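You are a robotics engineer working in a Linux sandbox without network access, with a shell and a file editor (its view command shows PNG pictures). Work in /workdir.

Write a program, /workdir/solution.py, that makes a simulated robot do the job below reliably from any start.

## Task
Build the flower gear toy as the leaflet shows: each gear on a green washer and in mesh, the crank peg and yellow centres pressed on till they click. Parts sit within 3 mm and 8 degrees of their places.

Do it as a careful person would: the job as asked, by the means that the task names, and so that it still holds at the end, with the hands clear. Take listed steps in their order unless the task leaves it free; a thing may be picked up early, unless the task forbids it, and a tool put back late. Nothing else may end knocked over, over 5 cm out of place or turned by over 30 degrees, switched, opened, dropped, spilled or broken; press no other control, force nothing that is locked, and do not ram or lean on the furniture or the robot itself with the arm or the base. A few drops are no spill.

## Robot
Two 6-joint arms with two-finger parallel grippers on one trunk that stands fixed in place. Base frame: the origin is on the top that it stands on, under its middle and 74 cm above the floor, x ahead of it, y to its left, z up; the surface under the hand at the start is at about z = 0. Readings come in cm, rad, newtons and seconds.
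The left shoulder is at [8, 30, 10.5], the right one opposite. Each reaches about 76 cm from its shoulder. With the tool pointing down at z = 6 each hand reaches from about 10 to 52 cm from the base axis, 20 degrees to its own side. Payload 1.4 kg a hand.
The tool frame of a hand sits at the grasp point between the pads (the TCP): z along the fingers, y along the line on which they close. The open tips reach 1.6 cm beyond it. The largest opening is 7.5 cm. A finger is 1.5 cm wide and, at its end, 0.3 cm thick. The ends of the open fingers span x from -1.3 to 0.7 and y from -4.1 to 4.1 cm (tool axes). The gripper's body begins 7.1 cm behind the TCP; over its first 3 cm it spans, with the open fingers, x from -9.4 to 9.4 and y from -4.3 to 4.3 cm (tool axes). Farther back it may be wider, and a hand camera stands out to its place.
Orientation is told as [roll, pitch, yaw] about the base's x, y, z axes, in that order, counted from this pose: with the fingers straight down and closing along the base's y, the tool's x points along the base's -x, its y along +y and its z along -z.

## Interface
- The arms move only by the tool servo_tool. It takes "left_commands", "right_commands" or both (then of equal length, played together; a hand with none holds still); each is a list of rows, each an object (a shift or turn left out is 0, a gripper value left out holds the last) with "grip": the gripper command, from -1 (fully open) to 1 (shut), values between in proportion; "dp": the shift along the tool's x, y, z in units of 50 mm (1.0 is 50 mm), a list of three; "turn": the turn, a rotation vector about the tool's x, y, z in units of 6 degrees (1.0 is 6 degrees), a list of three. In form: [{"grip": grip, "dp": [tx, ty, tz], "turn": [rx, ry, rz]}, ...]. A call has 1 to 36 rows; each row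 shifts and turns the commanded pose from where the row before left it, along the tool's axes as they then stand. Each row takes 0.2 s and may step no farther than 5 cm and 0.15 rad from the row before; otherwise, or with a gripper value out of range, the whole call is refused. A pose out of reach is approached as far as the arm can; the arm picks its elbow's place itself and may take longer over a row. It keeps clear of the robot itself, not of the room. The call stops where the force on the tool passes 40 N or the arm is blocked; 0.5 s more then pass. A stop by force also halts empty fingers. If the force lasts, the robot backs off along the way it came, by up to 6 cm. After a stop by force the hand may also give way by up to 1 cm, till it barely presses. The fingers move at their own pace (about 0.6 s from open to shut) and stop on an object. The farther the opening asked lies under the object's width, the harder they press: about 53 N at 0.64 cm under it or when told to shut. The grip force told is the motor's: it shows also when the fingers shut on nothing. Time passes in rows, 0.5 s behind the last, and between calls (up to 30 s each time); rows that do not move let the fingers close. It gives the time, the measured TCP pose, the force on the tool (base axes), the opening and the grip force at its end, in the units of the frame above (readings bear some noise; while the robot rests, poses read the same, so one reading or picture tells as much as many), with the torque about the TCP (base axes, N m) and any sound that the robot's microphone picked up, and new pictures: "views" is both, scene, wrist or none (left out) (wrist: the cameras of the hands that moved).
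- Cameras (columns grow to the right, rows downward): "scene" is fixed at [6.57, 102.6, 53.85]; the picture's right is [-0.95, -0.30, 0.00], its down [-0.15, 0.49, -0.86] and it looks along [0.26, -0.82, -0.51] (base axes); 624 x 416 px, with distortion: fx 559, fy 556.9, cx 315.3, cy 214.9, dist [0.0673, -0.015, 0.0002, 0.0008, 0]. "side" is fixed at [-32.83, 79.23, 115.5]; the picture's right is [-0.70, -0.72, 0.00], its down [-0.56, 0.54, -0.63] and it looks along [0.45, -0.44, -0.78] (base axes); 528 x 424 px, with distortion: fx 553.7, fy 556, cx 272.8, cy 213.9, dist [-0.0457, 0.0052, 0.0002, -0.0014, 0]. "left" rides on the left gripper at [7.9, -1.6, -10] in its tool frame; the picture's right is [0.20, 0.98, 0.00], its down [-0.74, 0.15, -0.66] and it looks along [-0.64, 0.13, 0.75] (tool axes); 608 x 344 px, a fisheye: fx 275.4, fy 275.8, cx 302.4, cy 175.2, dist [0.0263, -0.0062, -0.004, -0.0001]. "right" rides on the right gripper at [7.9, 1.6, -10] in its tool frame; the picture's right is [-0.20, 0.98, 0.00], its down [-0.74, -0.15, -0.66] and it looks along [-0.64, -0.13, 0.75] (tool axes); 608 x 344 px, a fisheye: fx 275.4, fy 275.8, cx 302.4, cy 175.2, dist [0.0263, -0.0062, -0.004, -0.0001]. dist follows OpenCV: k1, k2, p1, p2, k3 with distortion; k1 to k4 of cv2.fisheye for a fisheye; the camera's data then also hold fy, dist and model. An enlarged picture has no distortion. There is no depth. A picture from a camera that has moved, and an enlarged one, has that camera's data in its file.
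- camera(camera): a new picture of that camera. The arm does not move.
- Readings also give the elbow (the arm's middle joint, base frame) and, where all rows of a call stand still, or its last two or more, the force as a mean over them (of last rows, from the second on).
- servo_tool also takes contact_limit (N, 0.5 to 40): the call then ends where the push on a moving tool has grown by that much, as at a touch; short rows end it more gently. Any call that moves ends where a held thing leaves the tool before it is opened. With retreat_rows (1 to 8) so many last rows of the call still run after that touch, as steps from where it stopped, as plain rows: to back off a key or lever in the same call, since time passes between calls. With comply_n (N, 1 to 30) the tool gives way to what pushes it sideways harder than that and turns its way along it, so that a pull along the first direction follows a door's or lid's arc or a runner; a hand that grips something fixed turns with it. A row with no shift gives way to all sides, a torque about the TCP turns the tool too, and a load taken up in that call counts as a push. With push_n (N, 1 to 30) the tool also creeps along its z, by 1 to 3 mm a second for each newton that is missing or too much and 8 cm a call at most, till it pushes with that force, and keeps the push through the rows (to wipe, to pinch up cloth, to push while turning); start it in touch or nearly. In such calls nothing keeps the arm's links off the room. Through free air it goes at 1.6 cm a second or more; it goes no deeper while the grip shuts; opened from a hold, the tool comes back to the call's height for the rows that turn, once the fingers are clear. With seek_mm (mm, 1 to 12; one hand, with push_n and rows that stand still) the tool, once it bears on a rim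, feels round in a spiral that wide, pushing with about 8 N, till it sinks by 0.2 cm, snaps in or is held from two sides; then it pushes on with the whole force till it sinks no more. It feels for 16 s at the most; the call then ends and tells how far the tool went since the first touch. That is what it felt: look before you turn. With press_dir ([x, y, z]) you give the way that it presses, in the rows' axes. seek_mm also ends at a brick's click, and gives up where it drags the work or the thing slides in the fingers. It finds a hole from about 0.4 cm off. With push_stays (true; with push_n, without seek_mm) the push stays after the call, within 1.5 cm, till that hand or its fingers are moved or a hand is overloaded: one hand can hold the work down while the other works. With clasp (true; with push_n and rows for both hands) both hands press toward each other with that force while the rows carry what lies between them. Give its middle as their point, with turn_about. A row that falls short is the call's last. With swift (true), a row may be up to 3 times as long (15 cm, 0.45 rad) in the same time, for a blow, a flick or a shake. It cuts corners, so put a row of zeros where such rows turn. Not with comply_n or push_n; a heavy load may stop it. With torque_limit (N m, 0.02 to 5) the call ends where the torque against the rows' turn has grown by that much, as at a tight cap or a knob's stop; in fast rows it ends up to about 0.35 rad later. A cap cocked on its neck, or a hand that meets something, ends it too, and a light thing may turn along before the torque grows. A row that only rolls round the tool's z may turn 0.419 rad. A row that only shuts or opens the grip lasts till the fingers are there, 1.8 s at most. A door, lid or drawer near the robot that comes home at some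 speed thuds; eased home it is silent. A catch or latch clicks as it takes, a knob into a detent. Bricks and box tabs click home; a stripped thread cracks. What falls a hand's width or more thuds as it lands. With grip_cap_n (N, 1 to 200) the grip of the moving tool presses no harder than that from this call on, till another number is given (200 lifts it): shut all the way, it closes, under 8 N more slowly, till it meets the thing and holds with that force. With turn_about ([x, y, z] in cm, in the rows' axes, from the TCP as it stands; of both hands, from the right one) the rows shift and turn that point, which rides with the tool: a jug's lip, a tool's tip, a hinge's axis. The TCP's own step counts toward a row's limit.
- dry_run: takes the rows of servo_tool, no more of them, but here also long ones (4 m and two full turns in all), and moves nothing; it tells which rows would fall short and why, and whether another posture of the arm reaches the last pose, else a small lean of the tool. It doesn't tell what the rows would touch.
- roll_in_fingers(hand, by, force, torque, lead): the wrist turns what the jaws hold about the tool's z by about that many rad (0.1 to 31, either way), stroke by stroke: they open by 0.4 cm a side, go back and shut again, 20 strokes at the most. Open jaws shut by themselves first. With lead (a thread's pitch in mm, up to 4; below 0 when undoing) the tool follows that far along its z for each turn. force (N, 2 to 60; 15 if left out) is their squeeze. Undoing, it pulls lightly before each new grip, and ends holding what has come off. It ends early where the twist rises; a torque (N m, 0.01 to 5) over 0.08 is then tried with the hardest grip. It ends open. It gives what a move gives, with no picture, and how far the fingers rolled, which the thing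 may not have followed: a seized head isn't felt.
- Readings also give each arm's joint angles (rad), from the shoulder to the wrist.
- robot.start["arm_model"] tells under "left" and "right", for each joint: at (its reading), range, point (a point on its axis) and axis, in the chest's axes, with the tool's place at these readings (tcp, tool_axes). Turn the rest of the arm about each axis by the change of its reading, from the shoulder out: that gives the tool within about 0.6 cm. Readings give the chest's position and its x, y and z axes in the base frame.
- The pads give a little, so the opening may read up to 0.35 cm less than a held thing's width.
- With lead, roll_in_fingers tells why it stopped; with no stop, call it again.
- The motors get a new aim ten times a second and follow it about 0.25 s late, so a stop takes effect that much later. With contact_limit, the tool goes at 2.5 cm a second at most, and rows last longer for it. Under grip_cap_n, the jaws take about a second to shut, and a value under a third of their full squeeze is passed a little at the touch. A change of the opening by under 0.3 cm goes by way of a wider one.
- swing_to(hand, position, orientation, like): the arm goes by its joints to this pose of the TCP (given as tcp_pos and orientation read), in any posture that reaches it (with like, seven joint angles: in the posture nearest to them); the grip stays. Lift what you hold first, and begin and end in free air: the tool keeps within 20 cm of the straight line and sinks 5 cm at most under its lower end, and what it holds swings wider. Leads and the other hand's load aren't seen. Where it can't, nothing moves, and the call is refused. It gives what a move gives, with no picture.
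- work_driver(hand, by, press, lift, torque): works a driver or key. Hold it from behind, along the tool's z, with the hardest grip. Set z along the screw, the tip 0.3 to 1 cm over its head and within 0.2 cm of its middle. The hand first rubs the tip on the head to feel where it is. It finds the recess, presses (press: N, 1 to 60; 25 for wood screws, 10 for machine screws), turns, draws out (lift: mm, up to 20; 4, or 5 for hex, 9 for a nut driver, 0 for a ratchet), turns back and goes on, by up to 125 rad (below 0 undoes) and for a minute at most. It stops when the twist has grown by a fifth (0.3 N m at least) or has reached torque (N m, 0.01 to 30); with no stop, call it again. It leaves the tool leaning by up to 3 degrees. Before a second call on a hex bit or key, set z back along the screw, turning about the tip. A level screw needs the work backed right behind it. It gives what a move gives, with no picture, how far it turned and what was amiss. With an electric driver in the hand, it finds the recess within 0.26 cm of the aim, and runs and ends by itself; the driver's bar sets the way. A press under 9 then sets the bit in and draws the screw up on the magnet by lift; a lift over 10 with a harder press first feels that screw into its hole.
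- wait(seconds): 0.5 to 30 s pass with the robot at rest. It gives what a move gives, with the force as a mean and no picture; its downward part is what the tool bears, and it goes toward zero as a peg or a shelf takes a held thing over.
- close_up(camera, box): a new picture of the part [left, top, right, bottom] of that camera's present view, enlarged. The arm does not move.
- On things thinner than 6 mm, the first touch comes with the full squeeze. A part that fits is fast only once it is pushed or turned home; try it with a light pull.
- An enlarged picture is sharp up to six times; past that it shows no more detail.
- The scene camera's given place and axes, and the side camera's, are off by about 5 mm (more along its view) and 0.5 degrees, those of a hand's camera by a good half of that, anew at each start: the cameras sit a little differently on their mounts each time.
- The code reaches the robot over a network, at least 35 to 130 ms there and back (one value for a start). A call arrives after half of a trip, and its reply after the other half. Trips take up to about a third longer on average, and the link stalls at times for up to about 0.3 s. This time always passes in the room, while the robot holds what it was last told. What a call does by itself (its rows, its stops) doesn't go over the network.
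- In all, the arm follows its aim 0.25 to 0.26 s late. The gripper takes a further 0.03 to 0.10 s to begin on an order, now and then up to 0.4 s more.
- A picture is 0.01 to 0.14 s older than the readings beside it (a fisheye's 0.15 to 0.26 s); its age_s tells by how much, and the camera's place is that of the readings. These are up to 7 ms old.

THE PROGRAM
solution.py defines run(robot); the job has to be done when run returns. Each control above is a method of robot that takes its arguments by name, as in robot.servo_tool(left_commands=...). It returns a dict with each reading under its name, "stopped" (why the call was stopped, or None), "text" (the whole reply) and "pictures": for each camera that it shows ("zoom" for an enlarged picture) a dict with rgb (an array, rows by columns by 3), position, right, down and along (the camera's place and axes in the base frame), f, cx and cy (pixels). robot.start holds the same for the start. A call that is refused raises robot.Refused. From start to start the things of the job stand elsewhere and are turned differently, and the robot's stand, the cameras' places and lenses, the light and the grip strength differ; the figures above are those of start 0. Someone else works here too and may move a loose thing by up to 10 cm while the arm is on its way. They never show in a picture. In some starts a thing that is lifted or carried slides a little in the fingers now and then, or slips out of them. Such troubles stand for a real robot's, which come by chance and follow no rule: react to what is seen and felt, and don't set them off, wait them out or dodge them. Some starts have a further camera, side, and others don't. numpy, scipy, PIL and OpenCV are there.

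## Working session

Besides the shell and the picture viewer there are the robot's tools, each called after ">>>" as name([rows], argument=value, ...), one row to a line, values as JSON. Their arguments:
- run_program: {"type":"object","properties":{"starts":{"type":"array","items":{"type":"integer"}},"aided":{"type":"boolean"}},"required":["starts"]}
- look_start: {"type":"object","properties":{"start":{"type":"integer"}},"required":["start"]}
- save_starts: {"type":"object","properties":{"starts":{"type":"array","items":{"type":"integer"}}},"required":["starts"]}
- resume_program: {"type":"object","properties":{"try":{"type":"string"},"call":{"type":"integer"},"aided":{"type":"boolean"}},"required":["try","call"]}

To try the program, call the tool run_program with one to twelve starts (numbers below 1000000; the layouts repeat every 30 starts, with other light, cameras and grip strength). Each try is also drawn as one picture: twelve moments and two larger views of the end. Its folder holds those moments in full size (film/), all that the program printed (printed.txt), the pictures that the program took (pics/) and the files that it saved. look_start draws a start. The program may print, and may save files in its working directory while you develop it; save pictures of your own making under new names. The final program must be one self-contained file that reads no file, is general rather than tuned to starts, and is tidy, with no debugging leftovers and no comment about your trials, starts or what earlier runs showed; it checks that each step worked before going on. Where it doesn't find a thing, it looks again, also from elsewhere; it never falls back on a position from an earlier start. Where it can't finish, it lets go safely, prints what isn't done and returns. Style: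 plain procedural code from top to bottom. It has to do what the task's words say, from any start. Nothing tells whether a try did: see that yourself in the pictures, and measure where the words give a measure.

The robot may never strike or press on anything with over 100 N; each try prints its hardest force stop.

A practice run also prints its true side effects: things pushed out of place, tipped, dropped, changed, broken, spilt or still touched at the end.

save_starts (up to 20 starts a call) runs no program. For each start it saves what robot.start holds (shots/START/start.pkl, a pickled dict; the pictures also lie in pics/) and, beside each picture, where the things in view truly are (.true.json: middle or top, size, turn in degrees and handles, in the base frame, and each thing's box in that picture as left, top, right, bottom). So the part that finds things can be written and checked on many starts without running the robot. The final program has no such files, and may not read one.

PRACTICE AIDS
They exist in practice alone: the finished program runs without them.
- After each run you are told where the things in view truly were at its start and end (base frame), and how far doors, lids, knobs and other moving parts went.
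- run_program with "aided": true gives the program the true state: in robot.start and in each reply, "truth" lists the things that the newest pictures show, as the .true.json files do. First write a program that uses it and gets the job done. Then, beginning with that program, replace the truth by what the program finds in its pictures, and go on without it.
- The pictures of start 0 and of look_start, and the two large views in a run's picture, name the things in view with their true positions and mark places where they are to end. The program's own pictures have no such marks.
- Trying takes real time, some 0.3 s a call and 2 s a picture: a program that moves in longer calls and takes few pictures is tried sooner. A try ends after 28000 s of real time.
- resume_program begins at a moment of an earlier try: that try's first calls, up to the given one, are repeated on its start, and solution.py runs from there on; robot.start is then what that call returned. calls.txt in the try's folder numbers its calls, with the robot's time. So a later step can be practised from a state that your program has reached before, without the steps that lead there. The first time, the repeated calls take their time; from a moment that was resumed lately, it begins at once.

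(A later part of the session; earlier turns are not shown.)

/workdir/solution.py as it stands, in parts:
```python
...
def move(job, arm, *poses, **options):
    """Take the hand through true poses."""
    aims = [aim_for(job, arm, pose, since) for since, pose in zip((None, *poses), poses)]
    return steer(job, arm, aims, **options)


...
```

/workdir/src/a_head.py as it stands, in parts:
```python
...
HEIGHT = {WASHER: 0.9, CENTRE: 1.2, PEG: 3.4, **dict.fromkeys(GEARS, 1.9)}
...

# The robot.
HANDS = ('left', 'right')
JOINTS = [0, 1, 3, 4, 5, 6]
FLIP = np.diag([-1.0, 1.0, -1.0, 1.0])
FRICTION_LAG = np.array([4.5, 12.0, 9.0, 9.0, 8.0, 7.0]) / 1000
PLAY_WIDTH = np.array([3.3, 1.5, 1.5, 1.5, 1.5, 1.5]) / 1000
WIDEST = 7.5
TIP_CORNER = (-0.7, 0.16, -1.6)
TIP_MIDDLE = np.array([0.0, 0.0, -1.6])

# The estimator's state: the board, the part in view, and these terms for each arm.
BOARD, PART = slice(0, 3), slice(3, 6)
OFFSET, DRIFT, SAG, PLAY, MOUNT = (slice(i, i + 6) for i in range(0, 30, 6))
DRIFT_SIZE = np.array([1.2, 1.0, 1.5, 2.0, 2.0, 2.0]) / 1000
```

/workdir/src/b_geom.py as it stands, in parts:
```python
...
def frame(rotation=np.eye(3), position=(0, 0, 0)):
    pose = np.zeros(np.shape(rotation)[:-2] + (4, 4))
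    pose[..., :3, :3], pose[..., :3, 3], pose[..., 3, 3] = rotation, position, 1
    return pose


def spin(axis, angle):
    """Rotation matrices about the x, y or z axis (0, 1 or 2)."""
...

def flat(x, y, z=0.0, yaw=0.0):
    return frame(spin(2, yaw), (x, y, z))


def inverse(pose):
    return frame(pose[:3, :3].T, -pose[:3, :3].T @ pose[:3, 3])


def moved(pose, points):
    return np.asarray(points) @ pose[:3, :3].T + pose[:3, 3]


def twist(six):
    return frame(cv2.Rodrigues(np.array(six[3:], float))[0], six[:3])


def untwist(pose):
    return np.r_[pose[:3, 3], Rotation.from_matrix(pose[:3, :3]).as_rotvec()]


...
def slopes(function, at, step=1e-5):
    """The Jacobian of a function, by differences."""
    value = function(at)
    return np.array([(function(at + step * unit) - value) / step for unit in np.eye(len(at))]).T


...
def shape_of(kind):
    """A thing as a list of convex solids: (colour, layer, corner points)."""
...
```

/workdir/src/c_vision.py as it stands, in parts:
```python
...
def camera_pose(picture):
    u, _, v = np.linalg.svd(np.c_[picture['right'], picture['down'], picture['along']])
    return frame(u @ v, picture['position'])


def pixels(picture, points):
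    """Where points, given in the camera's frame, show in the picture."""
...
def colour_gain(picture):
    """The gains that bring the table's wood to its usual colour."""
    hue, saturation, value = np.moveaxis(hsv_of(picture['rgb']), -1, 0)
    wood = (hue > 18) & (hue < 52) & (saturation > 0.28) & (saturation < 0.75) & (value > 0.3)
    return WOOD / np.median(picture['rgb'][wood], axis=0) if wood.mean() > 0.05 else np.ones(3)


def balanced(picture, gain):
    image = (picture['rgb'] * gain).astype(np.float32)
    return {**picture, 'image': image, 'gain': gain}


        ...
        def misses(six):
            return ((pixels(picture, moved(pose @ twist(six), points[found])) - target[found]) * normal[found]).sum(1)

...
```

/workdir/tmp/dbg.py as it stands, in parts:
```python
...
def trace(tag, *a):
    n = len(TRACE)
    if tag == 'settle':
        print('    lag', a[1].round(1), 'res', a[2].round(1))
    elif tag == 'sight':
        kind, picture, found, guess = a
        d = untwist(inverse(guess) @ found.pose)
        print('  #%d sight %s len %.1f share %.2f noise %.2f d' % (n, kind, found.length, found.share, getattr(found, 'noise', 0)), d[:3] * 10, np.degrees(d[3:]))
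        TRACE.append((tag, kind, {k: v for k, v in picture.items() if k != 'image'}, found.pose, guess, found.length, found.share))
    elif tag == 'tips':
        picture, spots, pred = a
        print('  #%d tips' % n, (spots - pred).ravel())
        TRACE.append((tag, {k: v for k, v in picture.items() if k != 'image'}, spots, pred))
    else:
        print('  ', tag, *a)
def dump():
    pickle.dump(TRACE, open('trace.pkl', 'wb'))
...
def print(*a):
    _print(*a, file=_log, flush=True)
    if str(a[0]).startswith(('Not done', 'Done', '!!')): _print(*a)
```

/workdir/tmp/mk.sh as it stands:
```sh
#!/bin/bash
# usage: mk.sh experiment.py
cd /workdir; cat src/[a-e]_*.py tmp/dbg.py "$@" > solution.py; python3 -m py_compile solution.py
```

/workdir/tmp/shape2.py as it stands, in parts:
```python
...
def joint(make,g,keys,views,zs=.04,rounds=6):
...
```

```bash
cd /workdir; mkdir -p old; cp -r src old/src1; python3 - <<'E'
s=open('src/a_head.py').read()
a=s.index("# The robot.")
s=s[:a]+'''# The robot.
HANDS = ('left', 'right')
JOINTS = [0, 1, 3, 4, 5, 6]
FLIP = np.diag([-1.0, 1.0, -1.0, 1.0])
FRICTION_LAG = np.array([4.0, 13.0, 7.5, 9.5, 7.0, 7.0]) / 1000
PLAY_WIDTH = np.array([3.3, 1.5, 1.5, 1.5, 1.5, 1.5]) / 1000
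WIDEST = 7.5
TIP_CORNER = (-0.7, 0.16, -1.6)
TIP_MIDDLE = np.array([0.0, 0.0, -1.6])

# Hand poses as heading towards the middle, reach, height of the tips, turn towards the middle and lean.
PARKED = (-0.3, 21, 12, 0.0, 0.1)
SURVEY = [(0.25, 22, 14, 0.0, 0.05), (0.2, 23, 14, -1.3, 0.0), (0.7, 25, 14, 0.6, 0.0)]

# The estimator's state: the board, the part in view, the part in the hand, and five terms for each joint.
BOARD, PART, HELD = slice(0, 3), slice(3, 9), slice(9, 15)
OFFSET, DRIFT, SAG, PLAY, MOUNT = (slice(i, i + 6) for i in range(0, 30, 6))
DRIFT_SIZE = np.array([1.2, 1.0, 1.5, 2.0, 2.0, 2.0]) / 1000


'''
open('src/a_head.py','w').write(s)
s=open('src/b_geom.py').read()
s=s.replace('''def flat(x, y, z=0.0, yaw=0.0):
    return frame(spin(2, yaw), (x, y, z))
''','''def flat(x, y, z=0.0, yaw=0.0):
    return frame(spin(2, yaw), (x, y, z))


def lifted(pose, height):
    return flat(0, 0, height) @ pose
''')
open('src/b_geom.py','w').write(s)
E
cat > src/d_arm.py <<'E'
# ---------------------------------------------------------------- the arms

def arm_of(start, hand, terms):
    """An arm's dimensions. In its plane a point is the complex number height + i * reach."""
    model = start['arm_model'][hand]
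    sign = np.sign(model['axis'][0][2])

    def angles(reading):
        return (np.array(reading)[JOINTS] - [0, 0, 0, 0, np.pi / 2, 0]) * [sign, 1, 1, 1, -sign, -sign]

    arm = SimpleNamespace(name=hand, side=-sign, terms=terms, way=np.zeros(6), held=None, in_step=False)
    q = angles(model['at'])
    arm.low, arm.high = np.sort([angles(ends) for ends in np.array(model['range']).T], axis=0)
    points = np.array(model['point'])[JOINTS] + start['chest position']
    axes = FLIP[:3, :3] @ model['tool_axes']
    pivot = points[5] + axes[2] * ((points[4] - points[5]) @ axes[2])
    arm.base = np.r_[points[0, :2], 0]
    arm.tool = axes @ (np.array(model['tcp']) + start['chest position'] - pivot)
    chain = (np.vstack([points[1:4], pivot]) - arm.base) @ spin(2, q[0])
    chain = chain[:, 2] + 1j * chain[:, 0]
    arm.links = np.r_[chain[0], np.diff(chain) * np.exp(-1j * np.cumsum(q[1:4]))]
    arm.q = arm.aim = backward(arm, read_pose(start, hand))
    arm.lag = np.array([-FRICTION_LAG, FRICTION_LAG])
    arm.mount = inverse(read_pose(start, hand)) @ camera_pose(start['pictures'][hand])
    return arm


def read_pose(reply, hand):
    return frame(Rotation.from_euler('xyz', reply[hand + '_orientation']).as_matrix(), reply[hand + '_tcp_pos'])


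def skeleton(arm, q):
    """Shoulder, elbow, wrist and the hand's pivot."""
    pitch = np.concatenate([np.zeros_like(q[..., :1]), np.cumsum(q[..., 1:4], -1)], -1)
    chain = np.cumsum(arm.links * np.exp(1j * pitch), -1)
    return arm.base + np.stack([chain.imag * np.cos(q[..., :1]), chain.imag * np.sin(q[..., :1]), chain.real], -1)


def forward(arm, q):
    rotation = spin(2, q[..., 0]) @ spin(1, q[..., 1:4].sum(-1) - np.pi) @ spin(0, q[..., 4]) @ spin(2, q[..., 5])
    return frame(rotation, skeleton(arm, q)[..., 3, :] + rotation @ arm.tool)


def backward(arm, pose):
    """The joint angles for a hand pose; beyond the arm's reach the elbow is stretched."""
    pivot = pose[..., :3, 3] - pose[..., :3, :3] @ arm.tool - arm.base
    heading = np.arctan2(pivot[..., 1], pivot[..., 0])
    local = spin(2, -heading) @ pose[..., :3, :3]
    pitch = np.arctan2(local[..., 0, 2], local[..., 2, 2]) + np.pi
    shoulder, upper, fore, last = arm.links
    span = pivot[..., 2] + 1j * np.hypot(pivot[..., 0], pivot[..., 1]) - shoulder - last * np.exp(1j * pitch)
    cosine = (np.abs(span) ** 2 - abs(upper) ** 2 - abs(fore) ** 2) / (2 * abs(upper) * abs(fore))
    elbow = np.arccos(np.clip(cosine, -1, 1)) + np.angle(upper / fore)
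    lift = np.angle(span / (upper + fore * np.exp(1j * elbow)))
    return np.stack([heading, lift, elbow, pitch - lift - elbow, -np.arcsin(np.clip(local[..., 1, 2], -1, 1)),
                     np.arctan2(local[..., 1, 0], local[..., 1, 1])], -1)


def hand_at(point, yaw, lean):
    """The hand with its fingertips at a point, leaning towards its camera's side."""
    return frame(spin(2, yaw) @ spin(1, -np.asarray(lean)), point) @ frame(position=-TIP_MIDDLE)


def stance(arm, heading, reach, height, turn, lean):
    heading, turn = -arm.side * heading, -arm.side * turn
    return hand_at(arm.base + [reach * np.cos(heading), reach * np.sin(heading), height], heading + turn, lean)


# ---------------------------------------------------------------- the estimator

def begin(robot):
    job = SimpleNamespace(robot=robot, state=np.zeros(75), part=np.eye(4), grip=np.eye(4), sounds=[])
    job.arms = [arm_of(robot.start, hand, slice(15 + 30 * i, 45 + 30 * i)) for i, hand in enumerate(HANDS)]
    spread = np.r_[[0.05] * 6, DRIFT_SIZE, [0.01] * 6, [0.002] * 6, [0.4] * 3, [0.006] * 3]
    job.doubt = np.diag(np.r_[[1.0] * 15, spread, spread] ** 2)
    for arm in job.arms:
        job.state[arm.terms][PLAY] = -PLAY_WIDTH * [1, 0.3, 0.3, 0.7, 0.7, 0.5]
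    job.shapes = {kind: shape_of(kind) for kind in ('board', *HEIGHT)}
    take(job, robot.start)
    return job


def bend(arm, state, q, way):
    """How far the links stand from what the motors read: offsets, sag under weight and play."""
    terms = state[arm.terms]
    pitch = np.r_[0, np.cumsum(q[1:4])]
    reach = (arm.links * np.exp(1j * pitch)).imag
    lever = np.cumsum(reach[::-1])[::-1] - arm.tool[2] * np.sin(pitch[3])
    load = np.r_[0, lever[1:], -arm.tool[2] * np.sin(q[4]), 0] / 30
    return terms[OFFSET] + terms[DRIFT] + terms[SAG] * load + terms[PLAY] * way


def true_angles(job, arm):
    return arm.q + bend(arm, job.state, arm.q, arm.way)


def pose_of(job, what, arm=None, state=None):
    """The estimated pose of the board, a part on the table or the board, or an arm's hand, eye or held part."""
    state = job.state if state is None else state
    if what == 'board':
        return flat(*state[BOARD][:2], 0, state[BOARD][2])
    if what in ('loose', 'mounted'):
        return (np.eye(4) if what == 'loose' else pose_of(job, 'board', arm, state)) @ job.part @ twist(state[PART])
    hand = forward(arm, arm.q + bend(arm, state, arm.q, arm.way))
    if what == 'eye':
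        return hand @ arm.mount @ twist(state[arm.terms][MOUNT])
    return hand @ job.grip @ twist(state[HELD]) if what == 'held' else hand


def seen(job, what, arm, state=None):
    """A pose in the frame of an arm's camera."""
    return inverse(pose_of(job, 'eye', arm, state)) @ pose_of(job, what, arm, state)


def forget(job, slot, value, spread):
    job.state[slot] = value
    job.doubt[slot, :] = job.doubt[:, slot] = 0
    job.doubt[slot, slot] = np.diag(np.square(spread))


def correct(job, misses, noise):
    """An iterated Kalman step that drives misses(state), whose covariance is noise, towards zero."""
    state = job.state
    for _ in range(3):
        jacobian = slopes(misses, state)
        gain = job.doubt @ jacobian.T @ np.linalg.inv(jacobian @ job.doubt @ jacobian.T + noise)
        before, state = state, job.state - gain @ (misses(state) + jacobian @ (job.state - state))
        if np.abs(jacobian @ (state - before)).max() < 0.1 and np.abs(state - before)[15:].max() < 0.01:
            break
    keep = np.eye(len(state)) - gain @ jacobian
    job.state, job.doubt = state, keep @ job.doubt @ keep.T + gain @ noise @ gain.T


def expected(job, what, arm):
    """The pose in which a hand's camera should see a thing, and its covariance."""
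    guess = seen(job, what, arm)
    jacobian = slopes(lambda state: untwist(inverse(guess) @ seen(job, what, arm, state)), job.state)
    return guess, jacobian @ job.doubt @ jacobian.T + np.eye(6) * 1e-8


def absorb(job, what, arm, guess, doubt, found, floor):
    """Take a fit that was made with (guess, doubt) as its prior into the state."""
    noise = np.linalg.inv(np.linalg.inv(found.doubt) - np.linalg.inv(doubt) + np.eye(6) * 1e-3)
    beyond = noise @ np.linalg.solve(doubt, untwist(inverse(guess) @ found.pose))
    correct(job, lambda state: untwist(inverse(found.pose) @ seen(job, what, arm, state)) - beyond, noise + floor)


# ---------------------------------------------------------------- motion

def take(job, reply):
    """Take in a reply's readings. The drift of an arm's joints is forgotten as they move."""
    job.reply = reply
    job.sounds += [sound for sound in ('pop', 'snap', 'click') if sound in str(reply.get('heard'))]
    for arm in job.arms:
        q = backward(arm, read_pose(reply, arm.name))
        change = q - arm.q
        arm.q, arm.way = q, np.clip(arm.way + change / PLAY_WIDTH, -1, 1)
        arm.opening = reply[arm.name + '_grip_width']
        if np.abs(change).max() > 1e-3:
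            drift = np.arange(len(job.state))[arm.terms][DRIFT]
            kept = 0.9 * np.exp(-np.abs(change).max() / 0.3)
            job.state[drift] *= kept
            job.doubt[drift, :] *= kept
            job.doubt[:, drift] *= kept
            job.doubt[drift, drift] += (1 - kept ** 2) * DRIFT_SIZE ** 2
        if arm.name in reply.get('pictures', {}):
            arm.picture = balanced(reply['pictures'][arm.name])


def aim_for(job, arm, true, way):
    """The joint aim that brings the links to true angles when each joint arrives turning the given way."""
    reading = true - bend(arm, job.state, true - bend(arm, job.state, true, way), way)
    return reading + np.abs(way) * np.where(way > 0, arm.lag[1], arm.lag[0])


def row_between(start, end):
    step = untwist(inverse(start @ FLIP) @ end @ FLIP)
    return {'dp': (step[:3] / 5).tolist(), 'turn': (np.degrees(step[3:]) / 6).tolist()}


def steer(job, arm, aims, pace=3.0, rest=0, opening=None, look=False, **options):
    """Go through joint aims, pace cm a row at most. Returns False if the move was stopped."""
    poses = [forward(arm, arm.aim)]
    for start, end in zip([arm.aim, *aims], aims):
        step = untwist(inverse(forward(arm, start)) @ forward(arm, end))
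        count = int(np.ceil(max(np.linalg.norm(step[:3]) / pace, np.linalg.norm(step[3:]) / 0.125, 0.5)))
        while True:
            between = forward(arm, np.linspace(start, end, count + 1))
            steps = np.array([untwist(inverse(a) @ b) for a, b in zip(between, between[1:])]).reshape(-1, 2, 3)
            if (np.linalg.norm(steps, axis=2) < [4.9, 0.145]).all():
                break
            count += 1
        poses += list(between[1:])
    poses += poses[-1:] * (rest + 2 * look)
    rows = [row_between(a, b) for a, b in zip(poses, poses[1:])]
    if opening is not None:
        rows[0]['grip'] = float(np.clip(1 - 2 * opening / WIDEST, -1, 1))
    for first in range(0, len(rows), 36):
        views = 'wrist' if look and first + 36 >= len(rows) else 'none'
        take(job, job.robot.servo_tool(**{arm.name + '_commands': rows[first:first + 36]}, views=views, **options))
        trace('call', job, arm, aims[-1] if aims else arm.aim)
        if job.reply['stopped']:
            arm.aim, arm.in_step = arm.q, False
            return False
    arm.aim = aims[-1] if aims else arm.aim
    return True


def follow(job, arm, path, **options):
    """Go through true joint angles."""
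    ways = np.clip(np.diff([true_angles(job, arm), *path], axis=0) / 0.004, -1, 1)
    return steer(job, arm, [aim_for(job, arm, true, way) for true, way in zip(path, ways)], **options)


def line(job, arm, pose):
    """True joint angles along the straight line from the hand to a pose."""
    hand = pose_of(job, 'hand', arm)
    step = untwist(inverse(hand) @ pose)
    count = 1 + int(np.linalg.norm(step[:3]) / 1.5 + np.linalg.norm(step[3:]) / 0.12)
    return [backward(arm, hand @ twist(step * (k + 1) / count)) for k in range(count)]


def sinking(arm, pose):
    """The way each joint turns as the hand sinks to a pose."""
    return np.where(backward(arm, pose) - backward(arm, lifted(pose, 1)) < -1e-3, -1, 1)


def settle(job, arm, pose, **options):
    """Come down to a pose so that every joint arrives from a known side, and learn how far each one lags."""
    way = sinking(arm, pose)
    before = aim_for(job, arm, backward(arm, lifted(pose, 0.3)) - way * 0.006, -way)
    aim = aim_for(job, arm, backward(arm, pose), way)
    if not steer(job, arm, [before, before, (before + 2 * aim) / 3, aim], **{'rest': 1, **options}):
        return False
    arm.way, sides = way.astype(float), ((way + 1) // 2, range(6))
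    if np.abs(aim - arm.q - arm.lag[sides]).max() < 0.014:
        arm.lag[sides] += 0.25 * (aim - arm.q - arm.lag[sides])
    return True


def sink(job, arm, pose, pace=0.4):
    """Go on straight down from a pose that the hand has settled at."""
    aims = [aim_for(job, arm, true, sinking(arm, pose)) for true in line(job, arm, pose)[-1:]]
    return steer(job, arm, aims, pace=pace, rest=2)


def get_in_step(job, arm):
    """Set the commanded pose anew, since rows only add to it. The hand has to be in free air."""
    pose = forward(arm, arm.aim)
    take(job, job.robot.swing_to(hand=arm.name, position=pose[:3, 3].tolist(),
                                 orientation=Rotation.from_matrix(pose[:3, :3]).as_euler('xyz').tolist()))
    arm.in_step = True


def close_up(job, arm, point, half):
    """An enlarged picture round a point, given in the camera's frame, at least half cm to each side."""
    height, width = arm.picture['rgb'].shape[:2]
    size = int(np.clip(half * arm.picture['f'] / np.linalg.norm(point), 52, height // 2))
    x, y = np.clip(pixels(arm.picture, point), size, [width - size, height - size]).astype(int).tolist()
    reply = job.robot.close_up(camera=arm.name, box=[x - size, y - size, x + size, y + size])
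    return balanced(reply['pictures']['zoom'], arm.picture['gain'])


E
python3 - <<'E'
s=open('/workdir/src/c_vision.py').read()
s=s.replace('''def balanced(picture, gain):
    image = (picture['rgb'] * gain).astype(np.float32)
    return {**picture, 'image': image, 'gain': gain}''','''def balanced(picture, gain=None):
    gain = colour_gain(picture) if gain is None else gain
    return {**picture, 'image': (picture['rgb'] * gain).astype(np.float32), 'gain': gain}''')
open('/workdir/src/c_vision.py','w').write(s)
s=open('/workdir/tmp/dbg.py').read()
s=s.replace("    if tag == 'settle':\n        print('    lag', a[1].round(1), 'res', a[2].round(1))\n","""    if tag == 'call':
        job, arm, aim = a; r = job.reply; h = arm.name
        print('      . %.0fs %s lag %s w %.2f F %s' % (r['time_s'], h[0], ((aim - arm.q) * 1e3).round().astype(int), arm.opening, np.round(r.get(h + '_mean force', r[h + '_wrist_force']), 0)), r['stopped'] or '', {k: v for k, v in r.items() if not k.startswith(('left_', 'right_', 'chest')) and k not in ('truth', 'pictures', 'text', 'time_s', 'stopped')} or '')
""")
open('/workdir/tmp/dbg.py','w').write(s)
E
cat > tmp/x4.py <<'E'
def run(robot):
    job = begin(robot); out = []
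    def keep(arm):
        return {'q': arm.q, 'way': arm.way, 'name': arm.name, 'opening': arm.opening, 'picture': {k: v for k, v in arm.picture.items() if k != 'image'}, 'truth': job.reply['truth']}
    for arm in job.arms:
        get_in_step(job, arm)
        for place, opening in zip(SURVEY, (7, 3, 0.3)):
            follow(job, arm, [backward(arm, stance(arm, *place))], pace=4, opening=opening, look=True, rest=1)
            out.append(keep(arm))
            if opening > 1:
                corners = np.array([TIP_CORNER[0], 0, TIP_CORNER[2]])
                out[-1]['zoom'] = {k: v for k, v in close_up(job, arm, moved(inverse(arm.mount), corners), arm.opening / 2 + 1.5).items() if k != 'image'}
        follow(job, arm, [backward(arm, stance(arm, *PARKED))], pace=4)
    fixed = {c: robot.camera(camera=c)['pictures'][c] for c in ('scene', 'side') if c in robot.start['pictures']}
    pickle.dump((robot.start, out, fixed), open('survey.pkl', 'wb'))
E
bash tmp/mk.sh tmp/x4.py
```

```text
(no output)
```

>>> run_program(starts=[0,5,7,10,13,17,19,20,24,26,27,29], aided=true)

```text
start 0: the program ran to its end; ended at 31 s after 16 calls; force stops 0; side effects: none; picture: runs/020_start0/film.png
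truly, at the start (base frame, cm): gear board middle [41.1, 24.2, 2.9], turned -93.0 degrees; leaf washer middle [21.0, 26.6, 0.5], turned -40.0 degrees; petal gear middle [43.6, 58.9, 1.0], turned 12.0 degrees; leaf washer middle [30.8, -11.2, 0.5], turned -160.0 degrees; petal gear middle [28.5, 54.0, 1.0], turned -111.0 degrees; leaf washer middle [43.2, 6.3, 0.5], turned 22.0 degrees; petal gear middle [45.4, 44.4, 1.0], turned -40.0 degrees; leaf washer middle [32.6, -4.6, 0.5], turned 109.0 degrees; petal gear middle [29.3, 38.6, 1.0], turned 167.0 degrees; leaf washer middle [40.5, -6.5, 0.5], turned 49.0 degrees; petal gear middle [15.0, 43.2, 1.0], turned 122.0 degrees; flower centre middle [24.8, 8.7, 0.6], turned -1.0 degrees; flower centre middle [27.3, -1.5, 0.6], turned -115.0 degrees; flower centre middle [18.8, -15.5, 0.6], turned 110.0 degrees; flower centre middle [19.1, 35.1, 0.6], turned -133.0 degrees; flower centre middle [29.2, 17.4, 0.6], turned -2.0 degrees
truly, at the end (base frame, cm): gear board middle [41.1, 24.2, 2.9], turned -93.0 degrees; leaf washer middle [21.0, 26.6, 0.5], turned -40.0 degrees; petal gear middle [43.6, 58.9, 1.0], turned 12.0 degrees; leaf washer middle [30.8, -11.2, 0.5], turned -160.0 degrees; petal gear middle [28.5, 54.0, 1.0], turned -111.0 degrees; leaf washer middle [43.2, 6.3, 0.5], turned 22.0 degrees; petal gear middle [45.4, 44.4, 1.0], turned -40.0 degrees; leaf washer middle [32.6, -4.6, 0.5], turned 109.0 degrees; petal gear middle [29.3, 38.6, 1.0], turned 167.0 degrees; leaf washer middle [40.5, -6.5, 0.5], turned 49.0 degrees; petal gear middle [15.0, 43.2, 1.0], turned 122.0 degrees; flower centre middle [24.8, 8.7, 0.6], turned -1.0 degrees; flower centre middle [27.3, -1.5, 0.6], turned -115.0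 degrees; flower centre middle [18.8, -15.5, 0.6], turned 110.0 degrees; flower centre middle [19.1, 35.1, 0.6], turned -133.0 degrees; flower centre middle [29.2, 17.4, 0.6], turned -2.0 degrees

start 5: the program ran to its end; ended at 31 s after 16 calls; force stops 0; side effects: none; picture: runs/020_start5/film.png
truly, at the start (base frame, cm): gear board middle [31.1, -14.7, 2.9], turned -45.0 degrees; leaf washer middle [54.8, -28.2, 0.5], turned 42.0 degrees; petal gear middle [19.4, 7.6, 1.0], turned -147.0 degrees; leaf washer middle [41.4, -33.6, 0.5], turned -178.0 degrees; petal gear middle [16.9, -27.2, 1.0], turned 78.0 degrees; leaf washer middle [62.4, -35.2, 0.5], turned -18.0 degrees; petal gear middle [15.9, 19.0, 1.0], turned -75.0 degrees; leaf washer middle [27.2, -47.7, 0.5], turned -114.0 degrees; petal gear middle [13.4, -7.1, 1.0], turned -115.0 degrees; leaf washer middle [53.0, -52.5, 0.5], turned 157.0 degrees; petal gear middle [3.2, -15.3, 1.0], turned 131.0 degrees; flower centre middle [28.5, -29.4, 0.6], turned 145.0 degrees; flower centre middle [37.5, -47.7, 0.6], turned 143.0 degrees; flower centre middle [51.5, -23.2, 0.6], turned -141.0 degrees; flower centre middle [46.8, -46.2, 0.6], turned -143.0 degrees; flower centre middle [38.4, -2.2, 0.6], turned -132.0 degrees
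truly, at the end (base frame, cm): gear board middle [31.1, -14.7, 2.9], turned -45.0 degrees; leaf washer middle [54.8, -28.2, 0.5], turned 42.0 degrees; petal gear middle [19.4, 7.6, 1.0], turned -147.0 degrees; leaf washer middle [41.4, -33.6, 0.5], turned -178.0 degrees; petal gear middle [16.9, -27.2, 1.0], turned 78.0 degrees; leaf washer middle [62.4, -35.2, 0.5], turned -18.0 degrees; petal gear middle [15.9, 19.0, 1.0], turned -75.0 degrees; leaf washer middle [27.2, -47.7, 0.5], turned -114.0 degrees; petal gear middle [13.4, -7.1, 1.0], turned -115.0 degrees; leaf washer middle [53.0, -52.5, 0.5], turned 157.0 degrees; petal gear middle [3.2, -15.3, 1.0], turned 131.0 degrees; flower centre middle [28.5, -29.4, 0.6], turned 145.0 degrees; flower centre middle [37.5, -47.7, 0.6], turned 143.0 degrees; flower centre middle [51.5, -23.2, 0.6], turned -141.0 degrees; flower centre middle [46.8, -46.2, 0.6], turned -143.0 degrees; flower centre middle [38.4, -2.2, 0.6], turned -132.0 degrees

start 7: the program ran to its end; ended at 32 s after 16 calls; force stops 0; side effects: none; picture: runs/020_start7/film.png
truly, at the start (base frame, cm): gear board middle [33.8, 23.4, 2.9], turned -2.0 degrees; leaf washer middle [14.9, 11.4, 0.5], turned 173.0 degrees; petal gear middle [39.3, 59.7, 1.0], turned 164.0 degrees; leaf washer middle [47.1, 12.5, 0.5], turned 82.0 degrees; petal gear middle [25.0, 39.0, 1.0], turned 5.0 degrees; leaf washer middle [25.2, -5.0, 0.5], turned 165.0 degrees; petal gear middle [44.7, 35.5, 1.0], turned 99.0 degrees; leaf washer middle [44.3, -12.1, 0.5], turned -109.0 degrees; petal gear middle [17.8, 60.3, 1.0], turned 60.0 degrees; leaf washer middle [33.5, 0.9, 0.5], turned 130.0 degrees; petal gear middle [11.8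, 47.3, 1.0], turned -129.0 degrees; flower centre middle [15.8, 28.9, 0.6], turned 77.0 degrees; flower centre middle [9.4, -1.0, 0.6], turned 143.0 degrees; flower centre middle [14.8, 3.4, 0.6], turned 62.0 degrees; flower centre middle [47.6, 3.7, 0.6], turned 40.0 degrees; flower centre middle [21.5, 8.6, 0.6], turned -169.0 degrees
truly, at the end (base frame, cm): gear board middle [33.8, 23.4, 2.9], turned -2.0 degrees; leaf washer middle [14.9, 11.4, 0.5], turned 173.0 degrees; petal gear middle [39.3, 59.7, 1.0], turned 164.0 degrees; leaf washer middle [47.1, 12.5, 0.5], turned 82.0 degrees; petal gear middle [25.0, 39.0, 1.0], turned 5.0 degrees; leaf washer middle [25.2, -5.0, 0.5], turned 165.0 degrees; petal gear middle [44.7, 35.5, 1.0], turned 99.0 degrees; leaf washer middle [44.3, -12.1, 0.5], turned -109.0 degrees; petal gear middle [17.8, 60.3, 1.0], turned 60.0 degrees; petal gear middle [11.8, 47.3, 1.0], turned -129.0 degrees; flower centre middle [15.8, 28.9, 0.6], turned 77.0 degrees; flower centre middle [9.4, -1.0, 0.6], turned 143.0 degrees; flower centre middle [14.8, 3.4, 0.6], turned 62.0 degrees; flower centre middle [47.6, 3.7, 0.6], turned 40.0 degrees; flower centre middle [21.5, 8.6, 0.6], turned -169.0 degrees; crank peg middle [25.0, 0.3, 1.7], turned 44.0 degrees

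start 10: the program ran to its end; ended at 32 s after 16 calls; force stops 0; side effects: none; picture: runs/020_start10/film.png
truly, at the start (base frame, cm): gear board middle [22.0, 1.0, 2.9], turned -90.0 degrees; leaf washer middle [13.7, -24.9, 0.5], turned -7.0 degrees; petal gear middle [16.4, 25.0, 1.0], turned 72.0 degrees; leaf washer middle [8.8, 2.9, 0.5], turned -80.0 degrees; petal gear middle [26.7, 35.9, 1.0], turned -14.0 degrees; leaf washer middle [1.7, -17.6, 0.5], turned -155.0 degrees; petal gear middle [7.0, 13.0, 1.0], turned -164.0 degrees; leaf washer middle [9.2, -15.9, 0.5], turned 147.0 degrees; petal gear middle [34.8, 7.6, 1.0], turned 104.0 degrees; leaf washer middle [19.0, -17.9, 0.5], turned 8.0 degrees; petal gear middle [33.6, 19.9, 1.0], turned 14.0 degrees; flower centre middle [16.7, -33.4, 0.6], turned -128.0 degrees; flower centre middle [28.3, -20.9, 0.6], turned 16.0 degrees; flower centre middle [33.8, -33.7, 0.6], turned -87.0 degrees; flower centre middle [38.9, -24.7, 0.6], turned 116.0 degrees; flower centre middle [10.4, -9.0, 0.6], turned 55.0 degrees
truly, at the end (base frame, cm): gear board middle [22.0, 1.0, 2.9], turned -90.0 degrees; leaf washer middle [13.7, -24.9, 0.5], turned -7.0 degrees; petal gear middle [16.4, 25.0, 1.0], turned 72.0 degrees; leaf washer middle [8.8, 2.9, 0.5], turned -80.0 degrees; petal gear middle [26.7, 35.9, 1.0], turned -14.0 degrees; leaf washer middle [1.7, -17.6, 0.5], turned -155.0 degrees; petal gear middle [7.0, 13.0, 1.0], turned -164.0 degrees; leaf washer middle [9.2, -15.9, 0.5], turned 147.0 degrees; petal gear middle [34.8, 7.6, 1.0], turned 104.0 degrees; leaf washer middle [19.0, -17.9, 0.5], turned 8.0 degrees; petal gear middle [33.6, 19.9, 1.0], turned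 14.0 degrees; flower centre middle [16.7, -33.4, 0.6], turned -128.0 degrees; flower centre middle [28.3, -20.9, 0.6], turned 16.0 degrees; flower centre middle [33.8, -33.7, 0.6], turned -87.0 degrees; flower centre middle [38.9, -24.7, 0.6], turned 116.0 degrees; flower centre middle [10.4, -9.0, 0.6], turned 55.0 degrees

start 13: the program ran to its end; ended at 32 s after 16 calls; force stops 0; side effects: none; picture: runs/020_start13/film.png
truly, at the start (base frame, cm): gear board middle [23.1, 1.7, 2.9], turned -170.0 degrees; leaf washer middle [40.1, -36.7, 0.5], turned -139.0 degrees; petal gear middle [35.8, 44.5, 1.0], turned 19.0 degrees; leaf washer middle [34.6, -18.2, 0.5], turned 45.0 degrees; petal gear middle [30.5, 28.4, 1.0], turned 72.0 degrees; leaf washer middle [17.1, -28.3, 0.5], turned 87.0 degrees; petal gear middle [50.8, 32.9, 1.0], turned 107.0 degrees; leaf washer middle [44.5, 1.7, 0.5], turned -37.0 degrees; petal gear middle [42.6, 12.5, 1.0], turned 6.0 degrees; leaf washer middle [10.3, -11.5, 0.5], turned -32.0 degrees; petal gear middle [14.5, 18.8, 1.0], turned 109.0 degrees; flower centre middle [38.2, -31.2, 0.6], turned 70.0 degrees; flower centre middle [38.9, -12.8, 0.6], turned -117.0 degrees; flower centre middle [40.2, -17.7, 0.6], turned -82.0 degrees; flower centre middle [32.7, 14.5, 0.6], turned -47.0 degrees; flower centre middle [30.3, -31.7, 0.6], turned -103.0 degrees
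truly, at the end (base frame, cm): gear board middle [23.1, 1.7, 2.9], turned -170.0 degrees; leaf washer middle [40.1, -36.7, 0.5], turned -139.0 degrees; petal gear middle [35.8, 44.5, 1.0], turned 19.0 degrees; leaf washer middle [34.6, -18.2, 0.5], turned 45.0 degrees; petal gear middle [30.5, 28.4, 1.0], turned 72.0 degrees; leaf washer middle [17.1, -28.3, 0.5], turned 87.0 degrees; petal gear middle [50.8, 32.9, 1.0], turned 107.0 degrees; leaf washer middle [44.5, 1.7, 0.5], turned -37.0 degrees; petal gear middle [42.6, 12.5, 1.0], turned 6.0 degrees; leaf washer middle [10.3, -11.5, 0.5], turned -32.0 degrees; petal gear middle [14.5, 18.8, 1.0], turned 109.0 degrees; flower centre middle [38.2, -31.2, 0.6], turned 70.0 degrees; flower centre middle [38.9, -12.8, 0.6], turned -117.0 degrees; flower centre middle [40.2, -17.7, 0.6], turned -82.0 degrees; flower centre middle [32.7, 14.5, 0.6], turned -47.0 degrees; flower centre middle [30.3, -31.7, 0.6], turned -103.0 degrees

start 17: the program ran to its end; ended at 31 s after 16 calls; force stops 0; side effects: none; picture: runs/020_start17/film.png
truly, at the start (base frame, cm): gear board middle [35.2, 22.6, 2.9], turned 92.0 degrees; leaf washer middle [2.5, -13.0, 0.5], turned -114.0 degrees; petal gear middle [44.5, 58.2, 1.0], turned 25.0 degrees; leaf washer middle [24.3, -15.2, 0.5], turned -167.0 degrees; petal gear middle [27.2, 64.4, 1.0], turned 124.0 degrees; leaf washer middle [19.2, 15.0, 0.5], turned -113.0 degrees; petal gear middle [20.7, 47.8, 1.0], turned 146.0 degrees; leaf washer middle [36.1, 4.4, 0.5], turned -116.0 degrees; petal gear middle [21.0, 30.5, 1.0], turned -123.0 degrees; leaf washer middle [43.6, -16.2, 0.5], turned -50.0 degrees; petal gear middle [4.4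, 46.3, 1.0], turned 140.0 degrees; flower centre middle [9.5, 0.4, 0.6], turned 176.0 degrees; flower centre middle [16.7, 22.6, 0.6], turned 92.0 degrees; flower centre middle [47.7, 2.7, 0.6], turned 5.0 degrees; flower centre middle [13.3, 14.6, 0.6], turned -5.0 degrees; flower centre middle [26.7, 5.8, 0.6], turned 19.0 degrees
truly, at the end (base frame, cm): gear board middle [35.2, 22.6, 2.9], turned 92.0 degrees; leaf washer middle [2.5, -13.0, 0.5], turned -114.0 degrees; petal gear middle [44.5, 58.2, 1.0], turned 25.0 degrees; leaf washer middle [24.3, -15.2, 0.5], turned -167.0 degrees; petal gear middle [27.2, 64.4, 1.0], turned 124.0 degrees; leaf washer middle [19.2, 15.0, 0.5], turned -113.0 degrees; petal gear middle [20.7, 47.8, 1.0], turned 146.0 degrees; leaf washer middle [36.1, 4.4, 0.5], turned -116.0 degrees; petal gear middle [21.0, 30.5, 1.0], turned -123.0 degrees; leaf washer middle [43.6, -16.2, 0.5], turned -50.0 degrees; petal gear middle [4.4, 46.3, 1.0], turned 140.0 degrees; flower centre middle [9.5, 0.4, 0.6], turned 176.0 degrees; flower centre middle [16.7, 22.6, 0.6], turned 92.0 degrees; flower centre middle [47.7, 2.7, 0.6], turned 5.0 degrees; flower centre middle [13.3, 14.6, 0.6], turned -5.0 degrees; flower centre middle [26.7, 5.8, 0.6], turned 19.0 degrees

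start 19: the program ran to its end; ended at 31 s after 16 calls; force stops 0; side effects: none; picture: runs/020_start19/film.png
truly, at the start (base frame, cm): gear board middle [24.9, 7.5, 2.9], turned -140.0 degrees; leaf washer middle [46.0, 10.4, 0.5], turned 29.0 degrees; petal gear middle [49.1, 39.2, 1.0], turned 90.0 degrees; leaf washer middle [32.6, -1.1, 0.5], turned 61.0 degrees; petal gear middle [35.6, 23.0, 1.0], turned -73.0 degrees; leaf washer middle [-3.9, -21.8, 0.5], turned -37.0 degrees; petal gear middle [49.7, 17.0, 1.0], turned -162.0 degrees; leaf washer middle [16.7, -20.5, 0.5], turned -89.0 degrees; petal gear middle [24.4, 35.5, 1.0], turned 128.0 degrees; leaf washer middle [4.4, -10.2, 0.5], turned -31.0 degrees; petal gear middle [17.2, 20.7, 1.0], turned -135.0 degrees; flower centre middle [11.1, -5.6, 0.6], turned 95.0 degrees; flower centre middle [7.3, 6.4, 0.6], turned -148.0 degrees; flower centre middle [26.7, -25.0, 0.6], turned -74.0 degrees; flower centre middle [-9.1, 16.9, 0.6], turned -67.0 degrees; flower centre middle [10.6, -12.1, 0.6], turned 16.0 degrees
truly, at the end (base frame, cm): gear board middle [24.9, 7.5, 2.9], turned -140.0 degrees; leaf washer middle [46.0, 10.4, 0.5], turned 29.0 degrees; petal gear middle [49.1, 39.2, 1.0], turned 90.0 degrees; leaf washer middle [32.6, -1.1, 0.5], turned 61.0 degrees; petal gear middle [35.6, 23.0, 1.0], turned -73.0 degrees; leaf washer middle [-3.9, -21.8, 0.5], turned -37.0 degrees; petal gear middle [49.7, 17.0, 1.0], turned -162.0 degrees; leaf washer middle [16.7, -20.5, 0.5], turned -89.0 degrees; petal gear middle [24.4, 35.5, 1.0], turned 128.0 degrees; leaf washer middle [4.4, -10.2, 0.5], turned -31.0 degrees; petal gear middle [17.2, 20.7,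 1.0], turned -135.0 degrees; flower centre middle [11.1, -5.6, 0.6], turned 95.0 degrees; flower centre middle [7.3, 6.4, 0.6], turned -148.0 degrees; flower centre middle [26.7, -25.0, 0.6], turned -74.0 degrees; flower centre middle [-9.1, 16.9, 0.6], turned -67.0 degrees; flower centre middle [10.6, -12.1, 0.6], turned 16.0 degrees

start 20: the program ran to its end; ended at 31 s after 16 calls; force stops 0; side effects: none; picture: runs/020_start20/film.png
truly, at the start (base frame, cm): gear board middle [27.8, -10.0, 2.9], turned -89.0 degrees; leaf washer middle [39.3, -46.5, 0.5], turned -150.0 degrees; petal gear middle [42.2, 21.6, 1.0], turned 47.0 degrees; leaf washer middle [12.8, -18.1, 0.5], turned -42.0 degrees; petal gear middle [4.3, 14.1, 1.0], turned -160.0 degrees; leaf washer middle [31.1, -50.4, 0.5], turned -59.0 degrees; petal gear middle [28.1, 23.4, 1.0], turned 83.0 degrees; leaf washer middle [14.1, -11.7, 0.5], turned -66.0 degrees; petal gear middle [29.4, 11.3, 1.0], turned 80.0 degrees; leaf washer middle [20.6, -37.8, 0.5], turned -62.0 degrees; petal gear middle [14.4, 7.5, 1.0], turned 116.0 degrees; flower centre middle [39.4, -23.4, 0.6], turned -108.0 degrees; flower centre middle [38.7, -32.1, 0.6], turned 120.0 degrees; flower centre middle [33.9, -40.5, 0.6], turned -133.0 degrees; flower centre middle [31.6, -36.0, 0.6], turned -164.0 degrees; flower centre middle [42.4, -9.5, 0.6], turned 138.0 degrees
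truly, at the end (base frame, cm): gear board middle [27.8, -10.0, 2.9], turned -89.0 degrees; leaf washer middle [39.3, -46.5, 0.5], turned -150.0 degrees; petal gear middle [42.2, 21.6, 1.0], turned 47.0 degrees; leaf washer middle [12.8, -18.1, 0.5], turned -42.0 degrees; petal gear middle [4.3, 14.1, 1.0], turned -160.0 degrees; leaf washer middle [31.1, -50.4, 0.5], turned -59.0 degrees; petal gear middle [28.1, 23.4, 1.0], turned 83.0 degrees; leaf washer middle [14.1, -11.7, 0.5], turned -66.0 degrees; petal gear middle [29.4, 11.3, 1.0], turned 80.0 degrees; leaf washer middle [20.6, -37.8, 0.5], turned -62.0 degrees; petal gear middle [14.4, 7.5, 1.0], turned 116.0 degrees; flower centre middle [39.4, -23.4, 0.6], turned -108.0 degrees; flower centre middle [38.7, -32.1, 0.6], turned 120.0 degrees; flower centre middle [33.9, -40.5, 0.6], turned -133.0 degrees; flower centre middle [31.6, -36.0, 0.6], turned -164.0 degrees; flower centre middle [42.4, -9.5, 0.6], turned 138.0 degrees

start 24: the program ran to its end; ended at 32 s after 16 calls; force stops 0; side effects: none; picture: runs/020_start24/film.png
truly, at the start (base frame, cm): gear board middle [32.0, 11.0, 2.9], turned -90.0 degrees; leaf washer middle [41.8, -7.3, 0.5], turned 42.0 degrees; petal gear middle [28.6, 54.9, 1.0], turned 53.0 degrees; leaf washer middle [13.1, -2.9, 0.5], turned 122.0 degrees; petal gear middle [32.1, 28.5, 1.0], turned 90.0 degrees; leaf washer middle [25.0, -11.6, 0.5], turned -124.0 degrees; petal gear middle [40.4, 31.3, 1.0], turned -176.0 degrees; leaf washer middle [18.1, 3.3, 0.5], turned -39.0 degrees; petal gear middle [24.8, 38.1, 1.0], turned 155.0 degrees; leaf washer middle [32.6, -16.8, 0.5], turned -178.0 degrees; petal gear middle [7.2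, 15.4, 1.0], turned -51.0 degrees; flower centre middle [12.7, -21.8, 0.6], turned 98.0 degrees; flower centre middle [59.4, -13.3, 0.6], turned -62.0 degrees; flower centre middle [45.7, 7.3, 0.6], turned -85.0 degrees; flower centre middle [19.8, 12.4, 0.6], turned 50.0 degrees; flower centre middle [48.1, -13.6, 0.6], turned 10.0 degrees
truly, at the end (base frame, cm): gear board middle [32.0, 11.0, 2.9], turned -90.0 degrees; leaf washer middle [41.8, -7.3, 0.5], turned 42.0 degrees; petal gear middle [28.6, 54.9, 1.0], turned 53.0 degrees; leaf washer middle [13.1, -2.9, 0.5], turned 122.0 degrees; petal gear middle [32.1, 28.5, 1.0], turned 90.0 degrees; leaf washer middle [25.0, -11.6, 0.5], turned -124.0 degrees; petal gear middle [40.4, 31.3, 1.0], turned -176.0 degrees; leaf washer middle [18.1, 3.3, 0.5], turned -39.0 degrees; petal gear middle [24.8, 38.1, 1.0], turned 155.0 degrees; leaf washer middle [32.6, -16.8, 0.5], turned -178.0 degrees; petal gear middle [7.2, 15.4, 1.0], turned -51.0 degrees; flower centre middle [12.7, -21.8, 0.6], turned 98.0 degrees; flower centre middle [59.4, -13.3, 0.6], turned -62.0 degrees; flower centre middle [45.7, 7.3, 0.6], turned -85.0 degrees; flower centre middle [19.8, 12.4, 0.6], turned 50.0 degrees; flower centre middle [48.1, -13.6, 0.6], turned 10.0 degrees

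start 26: the program ran to its end; ended at 32 s after 16 calls; force stops 0; side effects: none; picture: runs/020_start26/film.png
truly, at the start (base frame, cm): gear board middle [30.1, -15.5, 2.9], turned -92.0 degrees; leaf washer middle [41.8, -15.4, 0.5], turned -112.0 degrees; petal gear middle [17.6, -6.7, 1.0], turned 173.0 degrees; leaf washer middle [12.5, -16.5, 0.5], turned -113.0 degrees; petal gear middle [37.8, 10.1, 1.0], turned 131.0 degrees; leaf washer middle [34.3, -46.3, 0.5], turned 92.0 degrees; petal gear middle [31.3, 23.2, 1.0], turned 129.0 degrees; leaf washer middle [13.2, -38.2, 0.5], turned -117.0 degrees; petal gear middle [55.1, 15.2, 1.0], turned -118.0 degrees; leaf washer middle [42.8, -38.0, 0.5], turned 92.0 degrees; petal gear middle [13.0, 8.5, 1.0], turned -32.0 degrees; flower centre middle [42.0, -30.6, 0.6], turned -24.0 degrees; flower centre middle [24.2, -47.7, 0.6], turned 3.0 degrees; flower centre middle [16.6, -22.9, 0.6], turned -166.0 degrees; flower centre middle [48.9, -37.7, 0.6], turned 162.0 degrees; flower centre middle [20.0, -13.7, 0.6], turned -100.0 degrees
truly, at the end (base frame, cm): gear board middle [30.1, -15.5, 2.9], turned -92.0 degrees; leaf washer middle [41.8, -15.4, 0.5], turned -112.0 degrees; petal gear middle [17.6, -6.7, 1.0], turned 173.0 degrees; leaf washer middle [12.5, -16.5, 0.5], turned -113.0 degrees; petal gear middle [37.8, 10.1, 1.0], turned 131.0 degrees; leaf washer middle [34.3, -46.3, 0.5], turned 92.0 degrees; petal gear middle [31.3, 23.2, 1.0], turned 129.0 degrees; leaf washer middle [13.2, -38.2, 0.5], turned -117.0 degrees; petal gear middle [55.1, 15.2, 1.0], turned -118.0 degrees; leaf washer middle [42.8, -38.0, 0.5], turned 92.0 degrees; petal gear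 middle [13.0, 8.5, 1.0], turned -32.0 degrees; flower centre middle [42.0, -30.6, 0.6], turned -24.0 degrees; flower centre middle [24.2, -47.7, 0.6], turned 3.0 degrees; flower centre middle [16.6, -22.9, 0.6], turned -166.0 degrees; flower centre middle [48.9, -37.7, 0.6], turned 162.0 degrees; flower centre middle [20.0, -13.7, 0.6], turned -100.0 degrees

start 27: the program ran to its end; ended at 32 s after 16 calls; force stops 0; side effects: none; picture: runs/020_start27/film.png
truly, at the start (base frame, cm): gear board middle [32.0, 26.0, 2.9], turned -90.0 degrees; leaf washer middle [38.6, -15.9, 0.5], turned -63.0 degrees; petal gear middle [42.9, 62.8, 1.0], turned -168.0 degrees; leaf washer middle [43.1, 21.5, 0.5], turned -76.0 degrees; petal gear middle [19.4, 30.5, 1.0], turned 62.0 degrees; leaf washer middle [44.4, 9.1, 0.5], turned 85.0 degrees; petal gear middle [16.1, 59.0, 1.0], turned -76.0 degrees; leaf washer middle [32.1, 3.7, 0.5], turned -171.0 degrees; petal gear middle [14.0, 38.4, 1.0], turned 72.0 degrees; leaf washer middle [21.1, 17.9, 0.5], turned -165.0 degrees; petal gear middle [38.7, 49.4, 1.0], turned -105.0 degrees; flower centre middle [25.3, -0.7, 0.6], turned -37.0 degrees; flower centre middle [30.1, -10.4, 0.6], turned 44.0 degrees; flower centre middle [46.4, 29.4, 0.6], turned -168.0 degrees; flower centre middle [31.9, -1.3, 0.6], turned -34.0 degrees; flower centre middle [34.5, 8.7, 0.6], turned 171.0 degrees
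truly, at the end (base frame, cm): gear board middle [32.0, 26.0, 2.9], turned -90.0 degrees; leaf washer middle [38.6, -15.9, 0.5], turned -63.0 degrees; petal gear middle [42.9, 62.8, 1.0], turned -168.0 degrees; leaf washer middle [43.1, 21.5, 0.5], turned -76.0 degrees; petal gear middle [19.4, 30.5, 1.0], turned 62.0 degrees; leaf washer middle [44.4, 9.1, 0.5], turned 85.0 degrees; petal gear middle [16.1, 59.0, 1.0], turned -76.0 degrees; leaf washer middle [32.1, 3.7, 0.5], turned -171.0 degrees; petal gear middle [14.0, 38.4, 1.0], turned 72.0 degrees; leaf washer middle [21.1, 17.9, 0.5], turned -165.0 degrees; petal gear middle [38.7, 49.4, 1.0], turned -105.0 degrees; flower centre middle [25.3, -0.7, 0.6], turned -37.0 degrees; flower centre middle [30.1, -10.4, 0.6], turned 44.0 degrees; flower centre middle [46.4, 29.4, 0.6], turned -168.0 degrees; flower centre middle [31.9, -1.3, 0.6], turned -34.0 degrees; flower centre middle [34.5, 8.7, 0.6], turned 171.0 degrees

start 29: the program ran to its end; ended at 31 s after 16 calls; force stops 0; side effects: none; picture: runs/020_start29/film.png
truly, at the start (base frame, cm): gear board middle [25.8, -6.0, 2.9], turned 178.0 degrees; leaf washer middle [27.9, -38.0, 0.5], turned 126.0 degrees; petal gear middle [18.7, 25.2, 1.0], turned 28.0 degrees; leaf washer middle [45.6, -28.7, 0.5], turned 36.0 degrees; petal gear middle [49.8, 17.3, 1.0], turned 12.0 degrees; leaf washer middle [41.4, -38.1, 0.5], turned 96.0 degrees; petal gear middle [55.1, 9.6, 1.0], turned 103.0 degrees; leaf washer middle [35.9, -44.0, 0.5], turned 132.0 degrees; petal gear middle [34.0, 13.2, 1.0], turned 89.0 degrees; leaf washer middle [22.3, -31.3, 0.5], turned -20.0 degrees; petal gear middle [11.7, 10.6,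 1.0], turned 93.0 degrees; flower centre middle [20.5, -43.5, 0.6], turned 118.0 degrees; flower centre middle [29.2, -21.7, 0.6], turned 52.0 degrees; flower centre middle [43.1, -21.1, 0.6], turned 1.0 degrees; flower centre middle [30.6, -16.9, 0.6], turned -78.0 degrees; flower centre middle [44.4, -13.0, 0.6], turned -44.0 degrees
truly, at the end (base frame, cm): gear board middle [25.8, -6.0, 2.9], turned 178.0 degrees; leaf washer middle [27.9, -38.0, 0.5], turned 126.0 degrees; petal gear middle [18.7, 25.2, 1.0], turned 28.0 degrees; leaf washer middle [45.6, -28.7, 0.5], turned 36.0 degrees; petal gear middle [49.8, 17.3, 1.0], turned 12.0 degrees; leaf washer middle [41.4, -38.1, 0.5], turned 96.0 degrees; petal gear middle [55.1, 9.6, 1.0], turned 103.0 degrees; leaf washer middle [35.9, -44.0, 0.5], turned 132.0 degrees; petal gear middle [34.0, 13.2, 1.0], turned 89.0 degrees; leaf washer middle [22.3, -31.3, 0.5], turned -20.0 degrees; petal gear middle [11.7, 10.6, 1.0], turned 93.0 degrees; flower centre middle [20.5, -43.5, 0.6], turned 118.0 degrees; flower centre middle [29.2, -21.7, 0.6], turned 52.0 degrees; flower centre middle [43.1, -21.1, 0.6], turned 1.0 degrees; flower centre middle [30.6, -16.9, 0.6], turned -78.0 degrees; flower centre middle [44.4, -13.0, 0.6], turned -44.0 degrees
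```

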